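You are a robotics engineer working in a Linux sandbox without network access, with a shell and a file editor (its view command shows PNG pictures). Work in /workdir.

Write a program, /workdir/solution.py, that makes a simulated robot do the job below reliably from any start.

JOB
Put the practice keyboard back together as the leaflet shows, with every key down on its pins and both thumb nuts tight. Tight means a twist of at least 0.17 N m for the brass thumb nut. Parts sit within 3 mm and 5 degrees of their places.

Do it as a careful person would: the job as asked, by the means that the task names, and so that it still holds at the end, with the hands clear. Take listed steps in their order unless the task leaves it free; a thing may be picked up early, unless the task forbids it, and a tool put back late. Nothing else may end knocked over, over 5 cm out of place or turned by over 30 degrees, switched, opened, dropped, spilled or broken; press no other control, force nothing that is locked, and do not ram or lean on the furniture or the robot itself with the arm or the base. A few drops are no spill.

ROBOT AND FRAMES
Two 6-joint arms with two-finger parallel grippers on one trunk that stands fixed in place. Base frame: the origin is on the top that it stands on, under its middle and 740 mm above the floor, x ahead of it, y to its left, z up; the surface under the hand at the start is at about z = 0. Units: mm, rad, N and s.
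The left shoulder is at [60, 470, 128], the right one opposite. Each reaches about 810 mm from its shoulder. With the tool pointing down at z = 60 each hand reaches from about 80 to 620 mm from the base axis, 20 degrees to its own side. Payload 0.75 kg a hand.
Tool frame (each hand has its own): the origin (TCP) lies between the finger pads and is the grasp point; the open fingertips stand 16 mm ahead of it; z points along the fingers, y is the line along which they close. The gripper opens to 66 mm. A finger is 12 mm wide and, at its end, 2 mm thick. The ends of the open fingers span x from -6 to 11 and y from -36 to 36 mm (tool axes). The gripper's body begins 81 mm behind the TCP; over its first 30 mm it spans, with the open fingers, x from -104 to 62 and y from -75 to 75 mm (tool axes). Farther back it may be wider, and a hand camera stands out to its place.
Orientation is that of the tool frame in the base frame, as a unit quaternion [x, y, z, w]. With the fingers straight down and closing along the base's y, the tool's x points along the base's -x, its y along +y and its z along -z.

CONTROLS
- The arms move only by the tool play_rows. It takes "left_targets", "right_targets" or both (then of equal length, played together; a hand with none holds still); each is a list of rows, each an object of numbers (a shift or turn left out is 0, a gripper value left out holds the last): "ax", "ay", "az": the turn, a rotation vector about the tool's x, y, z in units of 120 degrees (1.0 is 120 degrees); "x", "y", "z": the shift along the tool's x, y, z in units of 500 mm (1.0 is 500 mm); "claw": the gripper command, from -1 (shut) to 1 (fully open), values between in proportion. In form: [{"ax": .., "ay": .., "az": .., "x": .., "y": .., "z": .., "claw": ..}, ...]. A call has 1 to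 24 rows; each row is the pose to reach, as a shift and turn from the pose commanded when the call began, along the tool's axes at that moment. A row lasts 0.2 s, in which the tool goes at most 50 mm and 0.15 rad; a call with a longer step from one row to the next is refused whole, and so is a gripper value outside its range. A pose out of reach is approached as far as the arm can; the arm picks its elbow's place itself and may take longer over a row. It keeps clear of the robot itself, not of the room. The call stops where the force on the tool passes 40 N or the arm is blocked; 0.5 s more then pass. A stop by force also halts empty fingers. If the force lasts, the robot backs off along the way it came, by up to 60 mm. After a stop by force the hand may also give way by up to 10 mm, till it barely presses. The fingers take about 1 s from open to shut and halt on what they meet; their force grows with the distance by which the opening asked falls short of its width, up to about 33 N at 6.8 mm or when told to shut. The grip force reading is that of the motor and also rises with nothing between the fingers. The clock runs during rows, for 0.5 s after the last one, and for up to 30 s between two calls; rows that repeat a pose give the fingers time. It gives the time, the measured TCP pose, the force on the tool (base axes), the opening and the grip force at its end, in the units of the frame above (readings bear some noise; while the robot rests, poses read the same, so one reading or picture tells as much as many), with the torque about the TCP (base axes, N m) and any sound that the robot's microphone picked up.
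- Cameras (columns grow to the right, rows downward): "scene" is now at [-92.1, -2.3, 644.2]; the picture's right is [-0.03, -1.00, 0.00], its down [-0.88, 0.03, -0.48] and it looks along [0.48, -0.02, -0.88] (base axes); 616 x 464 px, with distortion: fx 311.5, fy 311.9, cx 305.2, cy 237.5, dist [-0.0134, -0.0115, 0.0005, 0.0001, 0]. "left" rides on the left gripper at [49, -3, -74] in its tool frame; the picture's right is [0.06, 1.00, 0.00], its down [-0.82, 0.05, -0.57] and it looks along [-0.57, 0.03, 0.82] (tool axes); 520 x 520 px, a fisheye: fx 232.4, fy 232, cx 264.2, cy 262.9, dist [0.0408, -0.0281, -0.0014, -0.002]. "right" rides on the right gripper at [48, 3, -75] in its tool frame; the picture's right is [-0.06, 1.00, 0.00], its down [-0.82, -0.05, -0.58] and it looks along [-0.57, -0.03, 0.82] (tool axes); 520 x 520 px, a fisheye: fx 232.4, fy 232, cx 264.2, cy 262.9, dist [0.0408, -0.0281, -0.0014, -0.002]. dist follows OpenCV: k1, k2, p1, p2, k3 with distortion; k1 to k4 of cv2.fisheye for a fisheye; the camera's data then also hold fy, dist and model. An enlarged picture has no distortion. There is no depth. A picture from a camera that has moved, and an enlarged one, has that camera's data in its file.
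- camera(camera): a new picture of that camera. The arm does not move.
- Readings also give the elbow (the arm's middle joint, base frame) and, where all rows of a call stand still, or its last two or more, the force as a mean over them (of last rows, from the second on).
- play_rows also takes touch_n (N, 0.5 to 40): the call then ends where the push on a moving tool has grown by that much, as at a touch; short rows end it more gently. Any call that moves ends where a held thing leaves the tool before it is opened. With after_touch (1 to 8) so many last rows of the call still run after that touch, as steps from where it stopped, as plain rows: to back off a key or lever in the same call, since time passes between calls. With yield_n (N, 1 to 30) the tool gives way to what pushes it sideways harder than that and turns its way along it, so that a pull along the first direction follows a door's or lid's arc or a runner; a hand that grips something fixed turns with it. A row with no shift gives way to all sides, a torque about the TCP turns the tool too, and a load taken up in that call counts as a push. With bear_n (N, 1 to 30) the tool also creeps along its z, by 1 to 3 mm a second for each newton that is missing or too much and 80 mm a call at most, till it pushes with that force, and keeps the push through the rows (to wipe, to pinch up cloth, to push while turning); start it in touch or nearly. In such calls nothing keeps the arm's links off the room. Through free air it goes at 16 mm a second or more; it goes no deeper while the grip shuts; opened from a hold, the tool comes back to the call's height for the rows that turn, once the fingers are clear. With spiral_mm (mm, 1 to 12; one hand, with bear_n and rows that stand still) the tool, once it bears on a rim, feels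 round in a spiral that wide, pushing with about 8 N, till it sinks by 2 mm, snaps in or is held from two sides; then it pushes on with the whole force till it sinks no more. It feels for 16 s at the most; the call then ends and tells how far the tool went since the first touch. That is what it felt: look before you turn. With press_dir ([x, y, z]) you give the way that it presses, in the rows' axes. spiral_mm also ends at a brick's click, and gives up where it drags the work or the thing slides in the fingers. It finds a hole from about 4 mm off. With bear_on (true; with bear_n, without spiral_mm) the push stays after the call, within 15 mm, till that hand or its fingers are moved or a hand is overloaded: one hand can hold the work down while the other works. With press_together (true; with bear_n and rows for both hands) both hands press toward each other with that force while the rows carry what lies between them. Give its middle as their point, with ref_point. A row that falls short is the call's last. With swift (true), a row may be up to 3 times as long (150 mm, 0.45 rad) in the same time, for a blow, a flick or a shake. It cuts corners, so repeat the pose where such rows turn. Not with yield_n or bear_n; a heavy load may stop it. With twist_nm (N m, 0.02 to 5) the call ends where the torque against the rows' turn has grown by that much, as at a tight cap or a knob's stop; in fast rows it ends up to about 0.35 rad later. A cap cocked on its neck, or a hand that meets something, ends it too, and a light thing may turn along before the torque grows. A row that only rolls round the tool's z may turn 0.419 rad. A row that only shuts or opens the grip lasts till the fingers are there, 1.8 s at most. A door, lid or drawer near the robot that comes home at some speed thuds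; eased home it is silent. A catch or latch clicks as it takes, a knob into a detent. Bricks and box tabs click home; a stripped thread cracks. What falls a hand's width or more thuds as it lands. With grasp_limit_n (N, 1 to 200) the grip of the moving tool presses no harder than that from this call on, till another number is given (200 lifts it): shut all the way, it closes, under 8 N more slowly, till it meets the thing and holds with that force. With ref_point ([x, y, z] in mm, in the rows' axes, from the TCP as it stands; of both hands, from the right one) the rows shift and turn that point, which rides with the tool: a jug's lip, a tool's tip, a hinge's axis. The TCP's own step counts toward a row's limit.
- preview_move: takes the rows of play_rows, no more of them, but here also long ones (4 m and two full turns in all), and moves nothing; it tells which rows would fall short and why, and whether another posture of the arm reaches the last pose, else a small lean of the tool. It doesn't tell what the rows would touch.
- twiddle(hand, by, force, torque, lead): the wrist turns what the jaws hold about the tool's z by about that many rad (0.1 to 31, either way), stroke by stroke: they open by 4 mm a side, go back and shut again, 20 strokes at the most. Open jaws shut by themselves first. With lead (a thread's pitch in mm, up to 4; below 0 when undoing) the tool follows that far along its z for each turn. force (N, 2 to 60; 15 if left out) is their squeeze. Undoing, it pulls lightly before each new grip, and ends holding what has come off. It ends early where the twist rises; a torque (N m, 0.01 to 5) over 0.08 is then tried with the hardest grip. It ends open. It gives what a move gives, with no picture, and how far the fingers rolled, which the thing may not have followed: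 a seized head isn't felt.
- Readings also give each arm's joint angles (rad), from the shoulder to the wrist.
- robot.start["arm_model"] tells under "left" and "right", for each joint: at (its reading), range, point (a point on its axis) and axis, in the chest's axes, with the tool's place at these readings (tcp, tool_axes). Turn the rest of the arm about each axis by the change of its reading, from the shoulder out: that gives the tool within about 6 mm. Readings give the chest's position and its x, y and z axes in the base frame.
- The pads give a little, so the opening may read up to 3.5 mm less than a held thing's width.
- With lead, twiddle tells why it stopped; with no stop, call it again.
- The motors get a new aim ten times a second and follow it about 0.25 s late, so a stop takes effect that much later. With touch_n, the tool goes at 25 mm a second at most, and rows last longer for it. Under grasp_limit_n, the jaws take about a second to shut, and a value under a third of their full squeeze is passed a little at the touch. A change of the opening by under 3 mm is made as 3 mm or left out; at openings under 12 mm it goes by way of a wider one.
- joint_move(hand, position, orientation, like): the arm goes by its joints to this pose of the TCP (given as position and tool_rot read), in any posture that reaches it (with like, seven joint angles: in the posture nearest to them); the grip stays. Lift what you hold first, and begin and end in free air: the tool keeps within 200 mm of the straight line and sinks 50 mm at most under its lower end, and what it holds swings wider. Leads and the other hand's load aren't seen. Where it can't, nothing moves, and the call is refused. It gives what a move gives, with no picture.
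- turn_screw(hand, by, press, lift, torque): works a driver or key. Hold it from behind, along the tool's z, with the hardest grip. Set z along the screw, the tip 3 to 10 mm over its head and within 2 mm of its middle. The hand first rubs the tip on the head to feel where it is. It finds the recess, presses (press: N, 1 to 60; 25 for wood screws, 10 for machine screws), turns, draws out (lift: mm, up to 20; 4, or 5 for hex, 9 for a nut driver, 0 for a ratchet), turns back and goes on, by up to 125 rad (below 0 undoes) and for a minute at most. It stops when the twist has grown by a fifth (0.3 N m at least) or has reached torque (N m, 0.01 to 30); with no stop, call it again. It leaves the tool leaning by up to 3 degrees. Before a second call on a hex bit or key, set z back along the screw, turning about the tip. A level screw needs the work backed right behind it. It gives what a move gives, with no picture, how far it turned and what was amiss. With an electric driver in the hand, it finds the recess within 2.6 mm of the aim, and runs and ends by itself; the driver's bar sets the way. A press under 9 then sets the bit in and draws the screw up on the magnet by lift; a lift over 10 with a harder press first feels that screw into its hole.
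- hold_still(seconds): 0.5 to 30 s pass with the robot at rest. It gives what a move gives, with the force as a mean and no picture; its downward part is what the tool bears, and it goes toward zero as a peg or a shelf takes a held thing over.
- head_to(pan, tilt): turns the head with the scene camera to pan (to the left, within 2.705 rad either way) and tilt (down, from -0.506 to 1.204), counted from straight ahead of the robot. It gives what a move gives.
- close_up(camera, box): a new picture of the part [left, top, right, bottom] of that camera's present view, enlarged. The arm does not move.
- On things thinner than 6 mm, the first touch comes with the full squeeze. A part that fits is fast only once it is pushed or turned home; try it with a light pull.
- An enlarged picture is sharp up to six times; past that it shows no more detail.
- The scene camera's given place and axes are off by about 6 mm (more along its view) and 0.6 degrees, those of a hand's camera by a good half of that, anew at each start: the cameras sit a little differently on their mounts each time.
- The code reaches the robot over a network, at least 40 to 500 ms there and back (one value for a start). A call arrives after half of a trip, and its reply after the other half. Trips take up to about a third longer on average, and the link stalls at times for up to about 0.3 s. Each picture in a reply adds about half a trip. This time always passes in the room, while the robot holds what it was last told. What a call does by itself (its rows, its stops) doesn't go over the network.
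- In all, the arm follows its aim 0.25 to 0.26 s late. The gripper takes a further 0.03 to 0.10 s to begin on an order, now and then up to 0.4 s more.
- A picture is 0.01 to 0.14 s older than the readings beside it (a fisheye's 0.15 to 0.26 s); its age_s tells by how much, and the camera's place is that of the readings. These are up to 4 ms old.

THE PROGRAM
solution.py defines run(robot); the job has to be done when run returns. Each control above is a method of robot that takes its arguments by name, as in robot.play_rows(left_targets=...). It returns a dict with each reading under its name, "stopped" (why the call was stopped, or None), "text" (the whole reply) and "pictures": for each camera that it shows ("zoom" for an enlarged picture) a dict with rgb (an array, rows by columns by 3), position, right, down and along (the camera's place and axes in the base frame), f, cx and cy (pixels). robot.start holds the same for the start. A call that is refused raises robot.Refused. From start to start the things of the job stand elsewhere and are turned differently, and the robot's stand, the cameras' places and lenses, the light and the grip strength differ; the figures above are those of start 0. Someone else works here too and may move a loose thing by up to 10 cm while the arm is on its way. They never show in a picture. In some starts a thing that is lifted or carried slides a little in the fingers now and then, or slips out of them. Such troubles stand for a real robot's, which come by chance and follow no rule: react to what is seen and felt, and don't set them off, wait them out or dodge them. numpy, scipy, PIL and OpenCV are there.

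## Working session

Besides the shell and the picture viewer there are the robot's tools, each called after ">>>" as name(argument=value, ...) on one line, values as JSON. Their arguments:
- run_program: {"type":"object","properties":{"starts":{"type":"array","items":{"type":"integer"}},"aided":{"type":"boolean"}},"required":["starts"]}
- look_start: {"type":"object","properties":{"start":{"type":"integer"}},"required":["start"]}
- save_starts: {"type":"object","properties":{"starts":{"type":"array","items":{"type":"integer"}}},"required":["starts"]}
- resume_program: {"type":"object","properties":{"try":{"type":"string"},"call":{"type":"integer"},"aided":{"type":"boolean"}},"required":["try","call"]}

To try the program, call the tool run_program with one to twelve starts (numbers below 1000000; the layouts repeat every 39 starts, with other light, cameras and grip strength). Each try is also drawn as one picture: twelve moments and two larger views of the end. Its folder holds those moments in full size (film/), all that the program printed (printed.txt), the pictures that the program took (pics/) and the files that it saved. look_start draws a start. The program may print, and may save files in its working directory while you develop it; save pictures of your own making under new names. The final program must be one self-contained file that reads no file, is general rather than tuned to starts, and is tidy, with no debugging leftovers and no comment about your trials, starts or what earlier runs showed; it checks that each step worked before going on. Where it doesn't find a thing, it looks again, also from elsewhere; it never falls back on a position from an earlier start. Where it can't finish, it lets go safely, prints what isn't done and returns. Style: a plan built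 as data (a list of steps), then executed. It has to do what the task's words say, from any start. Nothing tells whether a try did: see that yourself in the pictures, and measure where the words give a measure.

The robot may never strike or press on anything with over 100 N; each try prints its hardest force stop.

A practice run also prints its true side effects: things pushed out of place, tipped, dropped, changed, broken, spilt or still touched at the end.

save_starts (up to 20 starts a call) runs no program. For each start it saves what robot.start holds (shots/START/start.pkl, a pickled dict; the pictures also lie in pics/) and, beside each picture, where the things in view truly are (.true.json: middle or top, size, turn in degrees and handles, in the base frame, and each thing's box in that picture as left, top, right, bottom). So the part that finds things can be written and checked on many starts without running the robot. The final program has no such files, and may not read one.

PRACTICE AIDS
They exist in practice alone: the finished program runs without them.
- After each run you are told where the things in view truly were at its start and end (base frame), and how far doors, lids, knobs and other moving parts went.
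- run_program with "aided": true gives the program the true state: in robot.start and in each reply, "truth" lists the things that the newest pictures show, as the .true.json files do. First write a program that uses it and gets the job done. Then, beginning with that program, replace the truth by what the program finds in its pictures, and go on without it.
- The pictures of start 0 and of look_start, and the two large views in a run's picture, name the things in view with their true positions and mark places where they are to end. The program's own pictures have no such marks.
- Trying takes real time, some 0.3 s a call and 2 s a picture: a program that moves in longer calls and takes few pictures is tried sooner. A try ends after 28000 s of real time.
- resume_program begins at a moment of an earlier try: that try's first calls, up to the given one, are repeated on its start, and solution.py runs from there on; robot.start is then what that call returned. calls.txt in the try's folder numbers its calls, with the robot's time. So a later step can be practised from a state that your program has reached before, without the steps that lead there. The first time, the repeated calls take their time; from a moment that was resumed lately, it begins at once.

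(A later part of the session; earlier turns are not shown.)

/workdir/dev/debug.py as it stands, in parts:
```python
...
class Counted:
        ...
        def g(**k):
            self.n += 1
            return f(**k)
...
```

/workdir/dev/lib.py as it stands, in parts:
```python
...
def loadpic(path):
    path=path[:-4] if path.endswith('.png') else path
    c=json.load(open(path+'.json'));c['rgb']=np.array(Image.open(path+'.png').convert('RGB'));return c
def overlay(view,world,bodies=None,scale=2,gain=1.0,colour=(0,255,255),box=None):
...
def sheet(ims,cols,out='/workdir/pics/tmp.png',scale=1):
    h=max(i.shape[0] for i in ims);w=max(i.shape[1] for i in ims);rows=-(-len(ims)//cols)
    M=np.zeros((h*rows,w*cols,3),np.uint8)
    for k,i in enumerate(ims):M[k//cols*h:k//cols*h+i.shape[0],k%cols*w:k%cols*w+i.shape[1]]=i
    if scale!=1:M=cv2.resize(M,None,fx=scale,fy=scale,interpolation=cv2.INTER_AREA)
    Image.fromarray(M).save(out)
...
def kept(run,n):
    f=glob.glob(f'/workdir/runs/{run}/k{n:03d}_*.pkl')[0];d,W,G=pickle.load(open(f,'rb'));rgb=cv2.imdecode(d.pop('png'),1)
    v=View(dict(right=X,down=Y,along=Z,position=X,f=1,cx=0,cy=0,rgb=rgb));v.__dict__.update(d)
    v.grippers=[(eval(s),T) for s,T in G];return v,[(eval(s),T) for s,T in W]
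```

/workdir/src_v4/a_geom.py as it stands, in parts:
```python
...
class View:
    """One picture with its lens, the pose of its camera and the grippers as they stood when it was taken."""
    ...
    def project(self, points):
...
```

```bash
cd /workdir && for r in 159 175 176 186 194; do echo "#### $r"; grep -n "TROUBLE" runs/033_start$r/log.txt | cut -c1-140; done; W=170 ./tr 033_start159 1732 2345 "glide\|  frame \|grip \|follow" | cut -c1-170 | head -90
```

```text
#### 159
299: 769 TROUBLE seating the white key E Trouble('the right arm was stopped: stopped in row 5 (right hand): the held thing left the tool; th
1420:2122 TROUBLE seating the front slat Trouble('the front slat is not seen in the other hand') 
1510:2201 TROUBLE seating the front slat Trouble('the front slat is not seen in the other hand') 
#### 175
1185:1710 TROUBLE seating the right cheek Trouble('no cheek was found that can be brought to its place') 
1215:1772 TROUBLE seating the right cheek Trouble('no cheek was found that can be brought to its place') 
1277:1896 TROUBLE seating the right cheek Trouble('the cheek is not seen in the other hand') 
#### 176
1154:1745 TROUBLE seating the left cheek Trouble('a pose is out of the reach of the right arm') 
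1181:1784 TROUBLE seating the left cheek Trouble('the cheek is not seen in the other hand') 
#### 186
1684:2300 TROUBLE seating the front slat Trouble("the front slat didn't find its guides") 
1751:2351 TROUBLE seating the front slat Trouble('a pose is out of the reach of the right arm') 
1974:2807 TROUBLE seating the front slat Trouble('the left arm was stopped: stopped in row 6 (left hand): the force on the tool passed its l
2320:3330 TROUBLE seating the front slat Trouble("the front slat didn't find its guides") 
2657:3850 TROUBLE seating the front slat Trouble("the front slat didn't find its guides") 
3219:4704 TROUBLE tightening the left thumb nut Trouble("the hand doesn't get to the left thumb nut") 
#### 194

1732 sight cheek 0.86 191 [ 0.54 -0.07 0.7 0.08 0. 0.07] [k190] [k191]
1732 SEATED right cheek 0.86 [ 0.54 -0.09 0.7 0.54 0.01 0.69] [0.86]
1732 == seating the front slat t 1219.3 call 698
1736 route front slat 7.5 [('right', array([ 0., -0., 6.]), array([ 0., -0., 1.]), 0)]
1736 travel right [ 100. -216. 99.] via 2 margin 2.5 q [ 1.3 -0.13 2.18 0.17 1.24 -0.8 ]
1741 sight front slat 0.24 119 [-0.47 1.74 -0.08 0.02 0.02 0.06] [k192]
1741 travel right [ 280. -470. 280.] via 2 margin 7.0 q [ 0.01 -0.45 1.83 0.01 1.76 -0.01]
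1932 found front slat 0.36 [ 85. -227. 13.] [ 0.01 0.19 -0.98] [k193]
1934 route front slat 7.4 [('right', array([ 0., -0., 6.]), array([ 0., -0., 1.]), 0)]
1934 travel right [ 101. -221. 100.] via 2 margin 7.0 q [ 1.3 -0.15 2.19 0.16 1.24 2.35]
1952 sight front slat 0.22 121 [-0.73 -0.27 -0.09 -0.06 -0.05 -0.86] [k194]
1952 travel right [ 90. -182. 160.] via 2 margin 7.0 q [ 1.47 -0.19 2.01 0.01 1.32 0. ]
2074 found front slat 0.43 [ 80. -228. 13.] [-0.01 -0. -1. ] [k195]
2076 route front slat 5.1 [('right', array([ 0., -0., 6.]), array([ 0., -0., 1.]), 0)]
2076 travel right [ 79. -225. 101.] via 0 margin 7.0 q [ 1.49 -0.26 2.29 0.01 1.12 -0.55]
2093 sight front slat 0.78 115 [ 1.3 -1.57 -2.73 -0.48 -0.23 -0.14] [k196]
2094 reconsider front slat 0.67 0.00 False
2098 sight front slat 0.73 129 [-0.19 0.01 -0.34 0.19 0.09 0.01] [k197]
2105 sight front slat 0.93 132 [-0.17 0.3 0.74 0.66 0.16 -0.01] [k198]
2107 route front slat 21.4 [('right', array([-0., 0., 7.]), array([-0., -0., 1.]), 0), ('left', array([-50., -2., 13.]), array([ 0., -1., -0.]), 0), ('right', array(
2107 travel right [178. -17. 133.] via 4 margin 7.0 q [ 1.15 0.09 2. 0.88 0.53 -2.81]
2115 travel left [217. 63. 184.] via 2 margin 7.0 q [ 1.15 -0.13 2.06 0.34 0.47 -2.07]
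2122 sight front slat 0.27 100 [ 3.1 -2.92 -2.69 -0.08 -1.03 0.53] [k199]
2122 TROUBLE seating the front slat Trouble('the front slat is not seen in the other hand') 
2123 travel left [280. 470. 280.] via 2 margin 7.0 q [ 0.02 -0.46 1.85 -0.04 1.75 0.04]
2128 travel right [ 280. -470. 280.] via 2 margin 7.0 q [ 0.01 -0.45 1.83 0.01 1.76 -0.01]
2141 sight red rail 0.95 213 [-0.03 -0.02 0. -0.07 -0.02 -0.03] [k200]
2141 sight thumb nut 0.66 40 [ 0.1 0.02 -0.03 0.08 0. -0. ] [k201]
2141 sight thumb nut 0.74 42 [ 0.09 0.02 -0.04 -0.04 -0.01 0. ] [k202] [k203]
2144 == seating the front slat t 1363.1 call 749
2146 route front slat 21.4 [('right', array([-1., 0., 8.]), array([-0., -0., 1.]), 0), ('left', array([-50., -2., 13.]), array([ 0., -1., -0.]), 0), ('right', array(
2146 travel right [178. -17. 133.] via 2 margin 7.0 q [ 1.15 0.09 2. 0.88 0.53 -2.81]
2154 travel left [217. 63. 185.] via 2 margin 7.0 q [ 1.15 -0.13 2.05 0.34 0.48 -2.06]
2161 sight front slat 0.49 100 [ 4.16 0.3 -5.32 0.14 -2.28 -0.13] [k205]
2167 sight front slat 0.37 121 [ 0.07 0.29 0.7 0.06 -0.04 0.13] [k206]
2175 travel right [ 280. -470. 280.] via 2 margin 7.0 q [ 0.01 -0.45 1.83 0.01 1.76 -0.01]
2182 sight front slat 0.44 131 [-0.35 -0.5 0.21 -0. 0.55 0.22] [k207]
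2182 sight front slat 0.42 132 [-0.34 -0.48 0.26 -0.08 0.7 0.11] [k208]
2183 sight front slat 0.36 137 [-1.27 -0.63 0.13 -0.13 0.71 0.1 ] [k209]
2183 sight front slat 0.48 132 [-12.04 4.51 6.91 -1.26 8.87 -8.02] [k212]
2183 sight front slat 0.47 132 [ 5.6 7.79 7.75 -1.26 8.86 -8. ] [k213]
2183 sight front slat 0.39 131 [-8.44 -9.18 -7.35 1.14 -7.58 8.33] [k215]
2183 sight front slat 0.17 145 [ 1.46 -7.39 -6.83 1.01 -7.57 8.3 ] [k216]
2183 sight front slat 0.49 133 [-17.46 11.04 14.28 -2.58 18.02 -17.05] [k218]
2184 sight front slat 0.39 131 [ -1.2 -15.52 -14.77 2.43 -16.63 17.3 ] [k220]
2184 sight front slat 0.37 132 [-10.08 -16.94 -14.94 2.4 -16.49 17.17] [k221]
2184 sight front slat 0.29 134 [-16.41 12.58 12.36 -1.6 19.13 -21.22] [k223]
2184 sight front slat 0.25 124 [-19.41 5.57 3.18 0.21 13.25 -16.29] [k224]
2184 sight front slat 0.56 151 [ -4.04 -1.96 -7.23 -0.73 -10.59 5.3 ] [k227]
2184 sight front slat 0.18 140 [ -5.79 -14.29 -16.01 1.09 -16.91 13.1 ] [k228]
2186 route front slat 15.6 [('left', array([-46., -10., 12.]), array([-0.5, -0.8, 0. ]), 0), ('right', array([50., 0., 23.]), array([-0.5, 0. , -0.9]), 0)]
2186 travel left [174. 15. 93.] via 2 margin 7.0 q [1.21 0.18 1.96 0.68 0.52 0.09]
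2193 travel right [219. -52. 228.] via 2 margin 7.0 q [ 1.16 -0.08 1.8 0.16 0.79 -2.38]
2201 sight front slat 0.40 62 [ 3.14 5.2 5.49 4.2 5.43 -4.8 ] [k229]
2201 TROUBLE seating the front slat Trouble('the front slat is not seen in the other hand') 
2202 travel left [280. 470. 280.] via 2 margin -0.2 q [ 0.02 -0.46 1.85 -0.04 1.75 0.04]
2206 travel right [ 280. -470. 280.] via 2 margin 7.0 q [ 0.01 -0.45 1.83 0.01 1.76 -0.01]
2220 sight red rail 0.95 213 [ 0.01 0.07 0.02 -0.03 -0.01 -0.03] [k230]
2220 sight thumb nut 0.66 40 [-0.04 0.03 -0.04 0.05 0.02 0. ] [k231]
2220 sight thumb nut 0.74 42 [ 0.03 0.01 -0.05 -0.06 -0.01 0. ] [k232] [k233]
2222 travel left [427. 179. 62.] via 2 margin 7.0 q [0.52 0.52 1.46 0.4 1.28 1.25]
2256 == seating the front slat t 1464.3 call 792
2258 route front slat 14.4 [('left', array([ 0., -3., 13.]), array([ 0., -1., -0.]), 0), ('right', array([-50., 0., 20.]), array([ 0., 0., -1.]), 0)]
2258 travel left [456. 209. 90.] via 0 margin 7.0 q [ 0.6 0.44 1.42 -0.04 1.26 1.41]
2261 sight front slat 0.87 127 [ 5.73 -0.1 -0.23 -0.08 0.08 3.37] [k234]
2262 reconsider front slat 0.64 0.00 False
2267 sight front slat 0.70 137 [-0.45 -0.35 -0.82 -0.57 0.52 0.1 ] [k235]
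2282 sight front slat 0.77 133 [ 0.12 0.19 -1.3 1.2 -0.98 -0.24] [k236]
2283 route front slat 13.3 [('left', array([-0., -1., 13.]), array([-0., -1., 0.]), 0), ('right', array([-25., 0., 21.]), array([ 0.3, -0. , -1. ]), 0)]
2283 travel left [212. 18. 124.] via 2 margin 2.2 q [1.18 0.09 2.03 0.69 0.32 0.95]
2287 travel right [196. -62. 186.] via 2 margin 7.0 q [ 1.06 -0.1 2.03 0.72 0.65 -2.67]
2297 sight front slat 0.81 111 [-1.08 0.61 -1.24 -0.02 0.02 -0.49] [k237]
2303 sight front slat 0.32 132 [-0.27 0.82 -0.38 -0.04 -0.17 -0.32] [k238]
2307 route front slat 13.3 [('left', array([ 0., -1., 15.]), array([-0., -1., 0.]), 0), ('right', array([-25., 0., 21.]), array([ 0.3, -0. , -1. ]), 0)]
2307 travel left [212. 17. 125.] via 0 margin 6.9 q [1.18 0.09 2.03 0.68 0.32 0.97]
2309 travel right [193. -60. 181.] via 0 margin 7.0 q [ 1.07 -0.1 2.05 0.75 0.62 -2.67]
2311 sight front slat 0.65 113 [-1.5 0.72 -0.94 0.06 -0.2 -0.28] [k239]
2316 sight front slat 0.47 129 [-0.13 0.37 -0.33 0.02 -0.18 -0.14] [k240]
2325 travel left [280. 470. 280.] via 2 margin 7.0 q [ 0.02 -0.46 1.85 -0.04 1.75 0.04]
2329 sight front slat 0.80 136 [ 0.86 -0.56 0.28 -0.69 -1.13 -1.39] [k241]
2329 route front slat 4.2 [('right', array([-25., -0., 21.]), array([ 0.2, 0. , -1. ]), 0)]
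2329 travel right [268. -54. 118.] via 4 margin 2.5 q [1.05 0.29 1.58 0.15 1.09 2.56]
2344 sight front slat 0.65 296 [ 0.95 -0.85 3.53 -3.71 -1.17 0.1 ] [k242] [k243]
2344 seen [ 3.53 1.79 75.01 6.11 1.45 63.56]
```

```bash
cd /workdir && cat show.py; python show.py 033_start159 3 0.8 199 205 207 229 238 192
```

```text
exec(open('/workdir/dev/lib.py').read())
# show.py run cols scale n1 n2 ... [box=l,t,r,b] [raw]
args=[a for a in sys.argv[4:] if a.isdigit()];box=next((eval(a[4:]) for a in sys.argv if a.startswith('box=')),None);ims=[]
for n in map(int,args):
    v,W=kept(sys.argv[1],n);W=W+[g for g in v.grippers if g[0].owner is not None];v.grippers=[g for g in v.grippers if g[0].owner is None]
    ims.append(overlay(v,W,[] if 'raw' in sys.argv else None,float(sys.argv[3]),1.2,box=box))
sheet(ims,int(sys.argv[2]))
```

View /workdir/pics/tmp.png

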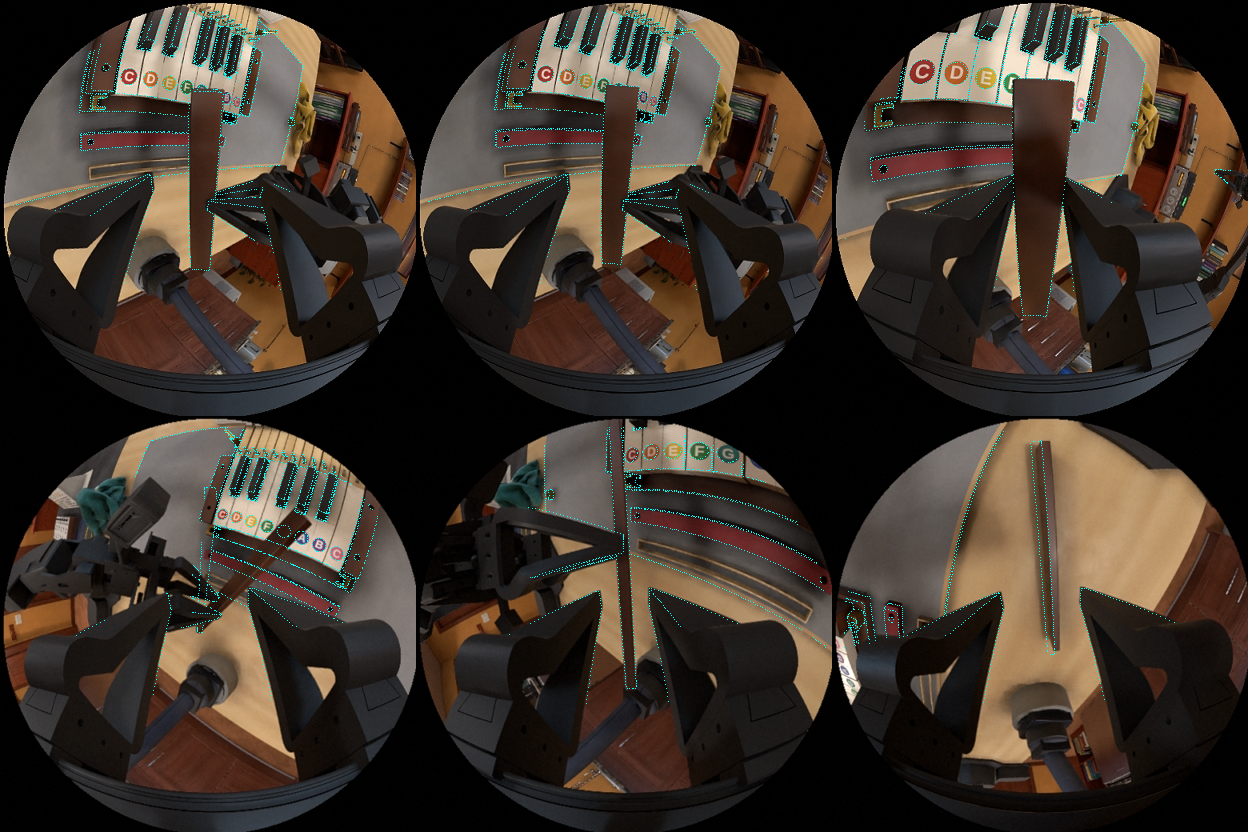

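```bash
cd /workdir && W=200 ./tr 033_start175 1640 2000 "glide\|  frame \|grip \|follow" | cut -c1-200 | head -50; W=200 ./tr 033_start176 1690 1900 "glide\|  frame \|grip \|follow" | cut -c1-200 | head -60
```

```text
1641 at 40.5 [ 0.47 -0.49 42.05 0.47 -0.39 41.9 ]
1643 sight cheek 0.79 184 [ 0.39 -0.13 0.55 -0.67 -0.45 0.17] [k150] [k151]
1643 seen [ 1.12 -0.48 42.34 1.12 -0.25 42.86]
1645 at 35.7 [ 1.1 -0.07 36.23 1.1 0.22 36.42]
1649 sight cheek 0.77 183 [-0.04 -0.05 0.14 -0.2 0.25 -0.03] [k152] [k153]
1649 seen [ 1.21 -0.33 36.27 1.21 -0.16 36.18]
1651 at 32.7 [-1.25 0.28 31.48 -1.25 0.57 31.42]
1652 at 30.7 [-0.22 0.36 30.53 -0.22 0.55 30.41]
1654 at 24.2 [-0. 0.02 24.62 -0. -0.05 24.71]
1657 sight cheek 0.78 181 [ 0. 0.21 0.03 0.6 -0.32 -0.1 ] [k154] [k155]
1657 seen [ 0.11 0.86 23.85 0.11 0.57 24.39]
1662 at 15.4 [ 1.13 0.23 15.6 1.13 0.33 15.84]
1665 at 8.5 [ 0.51 -0.07 8.78 0.51 -0.17 8.72]
1669 sight cheek 0.81 153 [ 0.06 -0.92 0.48 -1.55 -0.4 -0.12] [k156] [k157]
1669 seen [ 0.43 -0.95 9.33 0.43 -1.18 9.78]
1678 sight cheek 0.81 173 [ 0.55 0.22 0.36 -0.19 -0.06 -0.26] [k158] [k159]
1678 SEATED left cheek 0.81 [ 0.57 0.32 0.33 0.57 -0. 0.4 ] [0.81]
1678 == seating the right cheek t 1255.5 call 613
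1684 route right cheek inf []
1684 make room cheek right [ 541. -399. 37.] [16, -16]
1684 travel left [280. 470. 280.] via 2 margin 2.0 q [ 0.04 -0.43 1.82 -0.01 1.76 0.05]
1691 travel right [ 541. -399. 82.] via 2 margin 7.0 q [0.13 0.5 1.35 0.02 1.26 1.9 ]
1694 sight cheek 0.88 93 [ 1.63 -2.67 -1.11 -0.35 -0.07 -0.1 ] [k160]
1710 TROUBLE seating the right cheek Trouble('no cheek was found that can be brought to its place') 
1710 travel right [ 280. -470. 280.] via 2 margin 7.0 q [-0.02 -0.45 1.84 0.01 1.72 0.02]
1719 sight front slat 0.75 127 [ 0.03 0.07 -0.06 0.01 -0.03 0.01] [k161]
1719 sight red rail 0.95 209 [-0.03 0. 0.06 -0.04 -0.15 -0.01] [k162]
1719 sight thumb nut 0.68 36 [ 0.05 0.02 -0.04 0.11 0.01 -0. ] [k163]
1719 sight thumb nut 0.73 40 [ 0.02 0.04 -0.04 -0.05 0.01 0. ] [k164]
1735 found cheek 0.55 [ 544. -397. 7.] [-0.03 1. -0.01] [k165]
1735 == seating the right cheek t 1299.2 call 635
1742 route right cheek inf []
1742 make room cheek right [ 544. -400. 34.] [16, -16]
1743 travel right [ 544. -400. 79.] via 2 margin 7.0 q [0.12 0.5 1.36 0.04 1.23 1.78]
1756 sight cheek 0.82 94 [-1.4 -0.79 1.29 -1.06 -0.02 -2.09] [k166]
1772 TROUBLE seating the right cheek Trouble('no cheek was found that can be brought to its place') 
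1772 travel right [ 280. -470. 280.] via 2 margin 7.0 q [-0.02 -0.45 1.84 0.01 1.72 0.02]
1780 sight front slat 0.75 127 [ 0.02 -0.01 -0.05 0.01 -0.03 0.01] [k167]
1781 sight red rail 0.94 209 [-0.02 0.02 0.07 -0.03 -0.1 -0.02] [k168]
1781 sight thumb nut 0.67 36 [ 0.03 -0. -0.03 0.1 0.01 -0. ] [k169]
1781 sight thumb nut 0.73 40 [ 0.04 0.02 -0.04 -0.04 0.02 0. ] [k170]
1808 found cheek 0.55 [ 542. -394. 10.] [-0.01 -1. -0.01] [k171]
1808 == seating the right cheek t 1354.3 call 655
1818 route right cheek 22.6 [('right', array([-18., -2., 17.]), array([ 0.5, 0.9, -0. ]), 0), ('left', array([36., -2., 17.]), array([-0.5, 0.9, -0. ]), 0), ('right', array([ 0., 0., 26.]), array
1818 travel right [ 546. -339. 84.] via 2 margin 5.3 q [ 0.42 0.72 1.03 -0.43 1.6 2.12]
1833 sight cheek 0.70 90 [ 1.46 -4.43 -1.18 -0.25 0. -0.56] [k172]
1854 reconsider cheek 0.17 0.09 [-0.01 1. -0. ]
1863 sight cheek 0.73 118 [-0.05 -0.31 -0.04 -0.36 -0.26 -0.04] [k173]
1871 sight cheek 0.34 134 [ 0.09 0.45 -0.14 0.23 -0.34 0.3 ] [k174]

1699 sight black key 0.56 154 [ 0.01 -0.5 0.94 0.06 0.23 -0.48] [k140] [k141]
1699 SEATED black key A sharp 0.56 [-0.06 -0.42 0.97 -0.05 0.14 1.24] [0.56]
1699 == seating the left cheek t 1239.4 call 572
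1702 route left cheek 8.9 [('right', array([-36., 0., 29.]), array([ 0.5, -0. , -0.9]), 0)]
1702 travel left [280. 470. 280.] via 2 margin 2.0 q [ 0.04 -0.42 1.82 -0.03 1.75 0.01]
1708 travel right [ 507. -420. 104.] via 2 margin 7.0 q [ 0.11 0.72 0.99 -0.01 1.92 0.13]
1712 sight cheek 0.52 100 [-0.58 -3.12 -0.74 0.39 -0.17 0.51] [k142]
1717 sight cheek 0.70 117 [-0.79 0.29 -0.52 -0.02 -0.58 0.07] [k143]
1726 sight cheek 0.87 133 [ 0.55 0.24 0.72 0.41 -0.01 -0.29] [k144]
1726 route left cheek 4.8 [('right', array([-35., -0., 28.]), array([ 0.5, 0. , -0.9]), 0)]
1726 travel right [288. 93. 122.] via 4 margin 2.0 q [ 1.37 0.94 0.52 -0.56 1.51 -1.8 ]
1741 sight cheek 0.45 164 [16.95 0.42 7.15 0.41 -6.56 0.16] [k145] [k146]
1742 sight cheek 0.45 163 [16.98 0.41 7.15 0.35 -6.47 0.17] [k147] [k148]
1742 sight cheek 0.36 157 [ 7.38 0.01 -6.91 0.46 11.04 -0.26] [k149] [k150]
1745 seen [ 5.78 2.86 64.99 2.74 4.03 85.65]
1745 TROUBLE seating the left cheek Trouble('a pose is out of the reach of the right arm') 
1750 travel right [ 280. -470. 280.] via 2 margin 7.0 q [ 0.02 -0.48 1.86 -0.05 1.71 0.03]
1764 sight cheek 0.89 108 [ 0.17 0. -0.15 -0.05 0.07 -0. ] [k161]
1765 sight front slat 0.72 198 [ 0.07 -0.15 -0.25 0.17 -0. 0.05] [k162]
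1765 sight red rail 0.89 212 [ 0.03 -0.13 -0.03 -0.03 -0.15 -0.01] [k163]
1765 sight thumb nut 0.66 40 [ 0.04 -0.1 -0.02 0.07 0.04 0. ] [k164]
1765 sight thumb nut 0.72 43 [ 0.11 -0.01 -0.01 -0.01 -0.1 0. ] [k165] [k166]
1771 == seating the left cheek t 1303.9 call 603
1773 route left cheek 12.5 [('right', array([-38., -0., 22.]), array([ 0.2, 0. , -1. ]), 0), ('left', array([18., 0., 29.]), array([-0.5, 0. , -0.9]), 0)]
1773 travel right [200. -35. 123.] via 2 margin 7.0 q [1.24 0.16 1.79 0.12 0.8 2.77]
1778 travel left [201. 59. 204.] via 2 margin 7.0 q [1.19 0.06 1.63 0.12 1.11 2.67]
1784 sight cheek 0.33 93 [-1.77 3.86 4.47 -0.67 -0.12 0.07] [k168]
1784 TROUBLE seating the left cheek Trouble('the cheek is not seen in the other hand') 
1785 travel left [280. 470. 280.] via 2 margin 7.0 q [ 0.04 -0.42 1.82 -0.03 1.75 0.01]
1789 travel right [ 280. -470. 280.] via 2 margin 7.0 q [ 0.02 -0.48 1.86 -0.05 1.71 0.03]
1802 sight cheek 0.89 109 [ 0.11 0.07 -0.14 0.02 0.01 0.08] [k169]
1803 sight front slat 0.73 198 [ 0.05 -0.05 -0.19 0.11 -0.01 0.03] [k170]
1803 sight red rail 0.89 212 [ 0. 0.01 0.01 -0.02 -0.08 -0.01] [k171]
1803 sight thumb nut 0.66 41 [ 0.02 -0.02 -0.04 0.08 0.03 -0. ] [k172]
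1811 travel right [ 168. -186. 106.] via 2 margin 7.0 q [ 1.4 -0.13 2.17 -0.31 1.02 -1.58]
1845 == seating the left cheek t 1372.2 call 628
1849 route left cheek 8.6 [('right', array([-36., 0., 29.]), array([ 0.5, -0. , -0.9]), 0)]
1849 travel right [ 134. -185. 107.] via 0 margin 7.0 q [ 1.71 -0.09 2.2 -0.62 1.12 -1.16]
1853 sight cheek 0.39 90 [-6.31 -1.67 -1.45 0.04 0.64 -1.3 ] [k175]
1853 travel right [ 280. -470. 280.] via 2 margin 7.0 q [ 0.02 -0.48 1.86 -0.05 1.71 0.03]
1875 found cheek 0.75 [ 209. -187. 24.] [-0. 0. 1.] [k176]
1879 route left cheek 8.6 [('right', array([-36., 0., 29.]), array([ 0.5, -0. , -0.9]), 0)]
1879 travel right [ 130. -185. 105.] via 2 margin 7.0 q [ 1.72 -0.08 2.2 -0.61 1.13 -1.12]
1888 sight cheek 0.43 98 [-1.17 -0.21 -1.62 0.15 0.84 -0.11] [k177]
```

```bash
cd /workdir && W=200 ./tr 033_start175 1871 2060 "glide\|  frame \|grip \|follow" | cut -c1-200 | grep -v " at " | head -40; python - <<'P'
exec(open('/workdir/dev/lib.py').read())
ims=[]
for r,n in (('175',172),('175',174),('176',145),('176',149),('176',168),('176',175)):
    v,W=kept('033_start'+r,n);W=W+[g for g in v.grippers if g[0].owner is not None];v.grippers=[g for g in v.grippers if g[0].owner is None]
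    ims.append(overlay(v,W,[0],0.8,1.3))
sheet(ims,3)
P
```

```text
1871 sight cheek 0.34 134 [ 0.09 0.45 -0.14 0.23 -0.34 0.3 ] [k174]
1871 sight cheek 0.34 133 [ 0.08 0.45 -0.15 0.26 -0.22 0.3 ] [k175]
1871 sight cheek 0.34 133 [-0.5 -7.34 4.3 0.27 -0.24 0.3 ] [k176]
1872 sight cheek 0.33 133 [ 0.66 8.25 -4.6 0.25 -0.25 0.3 ] [k177]
1873 sight cheek 0.34 133 [-0.46 -6.67 0.07 12.17 -1.13 0.29] [k182]
1877 route right cheek 19.2 [('right', array([-24., -0., 17.]), array([ 0.8, 0.6, -0. ]), 0), ('left', array([18., -0., 17.]), array([-0.3, 1. , -0. ]), 0), ('right', array([-18., 0., 26.]), ar
1877 travel right [200. -29. 138.] via 4 margin 2.0 q [ 1.17 0.06 1.93 0.4 0.58 -0.63]
1889 travel left [203. 65. 181.] via 2 margin 7.0 q [ 1.12 -0.04 1.9 0.35 0.75 2.51]
1896 sight cheek 0.37 81 [-2.28 -5.26 -9.19 -0.23 1.53 4.02] [k185]
1896 TROUBLE seating the right cheek Trouble('the cheek is not seen in the other hand') 
1897 travel left [280. 470. 280.] via 2 margin 7.0 q [ 0.04 -0.43 1.82 -0.01 1.76 0.05]
1902 travel right [ 280. -470. 280.] via 2 margin 7.0 q [-0.02 -0.45 1.84 0.01 1.72 0.02]
1914 sight front slat 0.75 127 [ 0.03 -0. -0.05 0.02 -0.03 0. ] [k186]
1915 sight red rail 0.94 210 [-0.02 -0.01 0.05 -0.02 -0.07 -0.01] [k187]
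1915 sight thumb nut 0.68 36 [ 0.02 -0.02 -0.03 0.11 0.01 -0. ] [k188]
1915 sight thumb nut 0.73 41 [ 0.03 0.01 -0.05 -0.05 0.01 0. ] [k189] [k190]
1923 sight cheek 0.16 89 [-2.29 -0.46 -0.26 -1.9 -1.32 -0.22] [k191]
1923 == seating the right cheek t 1447.5 call 685
1925 route right cheek 20.5 [('right', array([-18., -2., 17.]), array([ 0.5, 0.9, -0. ]), 0), ('left', array([36., -2., 17.]), array([-0.5, 0.9, -0. ]), 0), ('right', array([ 0., 0., 26.]), array
1925 travel right [200. -35. 131.] via 2 margin 7.0 q [ 1.18 0.08 1.89 0.3 0.66 -0.53]
1931 travel left [201. 67. 192.] via 2 margin 7.0 q [ 1.15 -0.02 1.81 0.25 0.9 2.61]
1936 sight cheek 0.85 89 [ 0.55 0.25 -0.78 0.59 -0.1 0.15] [k193]
1942 sight cheek 0.86 103 [-0.03 0.35 0.28 0.17 -0. -0.23] [k194]
1952 travel right [ 280. -470. 280.] via 2 margin 7.0 q [-0.02 -0.45 1.84 0.01 1.72 0.02]
1956 sight cheek 0.87 119 [-0.12 -0.46 0.37 -0.6 0.42 -0.21] [k195]
1957 route right cheek 10.0 [('left', array([36., -2., 17.]), array([-0.5, 0.9, -0. ]), 0), ('right', array([ 0., 0., 26.]), array([ 0., 0., -1.]), 0)]
1957 travel left [208. 25. 133.] via 2 margin 7.0 q [0.95 0.43 1.49 0.8 1.34 2.89]
1961 travel right [152. -51. 181.] via 2 margin 7.0 q [ 1.66 -0. 1.94 -0.86 0.94 0.45]
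1969 sight cheek 0.75 90 [ 1.44 -0.2 0.65 0.03 -0.19 0.92] [k196]
1975 sight cheek 0.76 116 [-0.25 -0.22 -0.18 0.02 -0.09 0.19] [k197]
1985 travel left [280. 470. 280.] via 2 margin 7.0 q [ 0.04 -0.43 1.82 -0.01 1.76 0.05]
1992 sight cheek 0.73 135 [-0.92 0.95 1.16 0.58 0.17 0.1 ] [k198]
1992 route right cheek 2.5 [('right', array([-1., -0., 25.]), array([-0., -0., -1.]), 0)]
1992 travel right [ 329. -120. 123.] via 2 margin 1.8 q [ 0.91 0.29 1.53 0.01 1.27 -2.2 ]
1999 sight cheek 0.74 206 [ 0.13 -0.26 0.01 -1.11 0.13 0.04] [k199] [k200]
1999 seen [ 1.55 1.67 62.41 1.53 0.96 63.74]
2007 sight cheek 0.75 205 [-0.04 0.16 0.18 0.43 -0.17 -0.06] [k201] [k202]
2007 seen [ 0.69 -1.2 40.74 0.69 -1.3 41.04]
2012 sight cheek 0.76 204 [ 0.01 -0.02 0.15 -0.02 -0.21 -0.05] [k203] [k204]
```

View /workdir/pics/tmp.png

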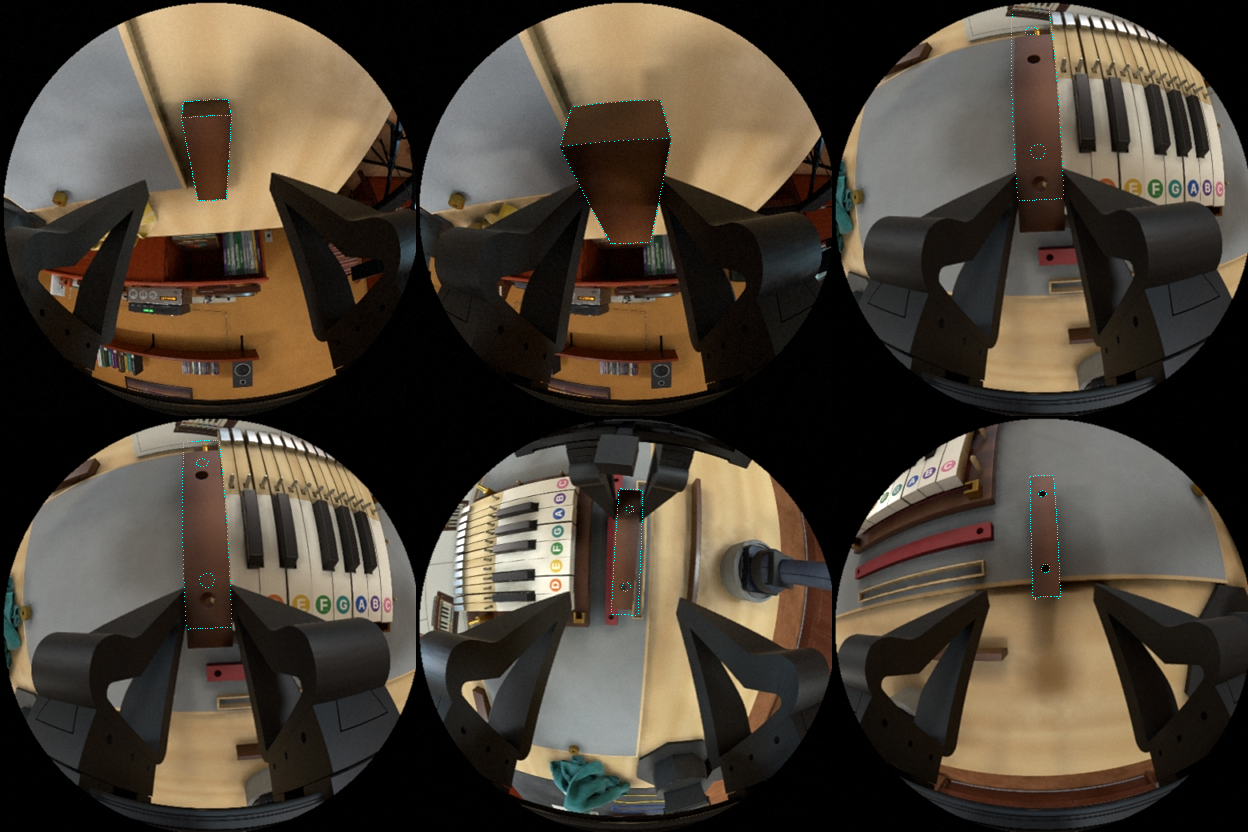

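```bash
cd /workdir && cat > /tmp/p4.py <<'P'
exec(open('/workdir/dev/lib.py').read())
ims=[]
for s in (0,1,4,10,20,33):
    v=View(loadpic(f'shots/{s}/pics/000_scene'))
    xs,ys=np.arange(800,-250,-3),np.arange(900,-900,-3)
    g=np.stack(np.meshgrid(xs,ys,indexing='ij'),-1);p=v.project(np.c_[g.reshape(-1,2),np.zeros(g[...,0].size)]).reshape(*g.shape).astype(np.float32)
    im=np.clip(cv2.remap(v.rgb,p[...,0],p[...,1],cv2.INTER_LINEAR)*1.3,0,255).astype(np.uint8)
    for x in (-100,0,600,700): cv2.line(im,(0,(800-x)//3),(600,(800-x)//3),(0,255,255),1)
    for y in (-700,-600,600,700): cv2.line(im,((900-y)//3,0),((900-y)//3,400),(0,255,255),1)
    ims.append(im)
sheet(ims,2)
P
python /tmp/p4.py
```

```text
(no output)
```

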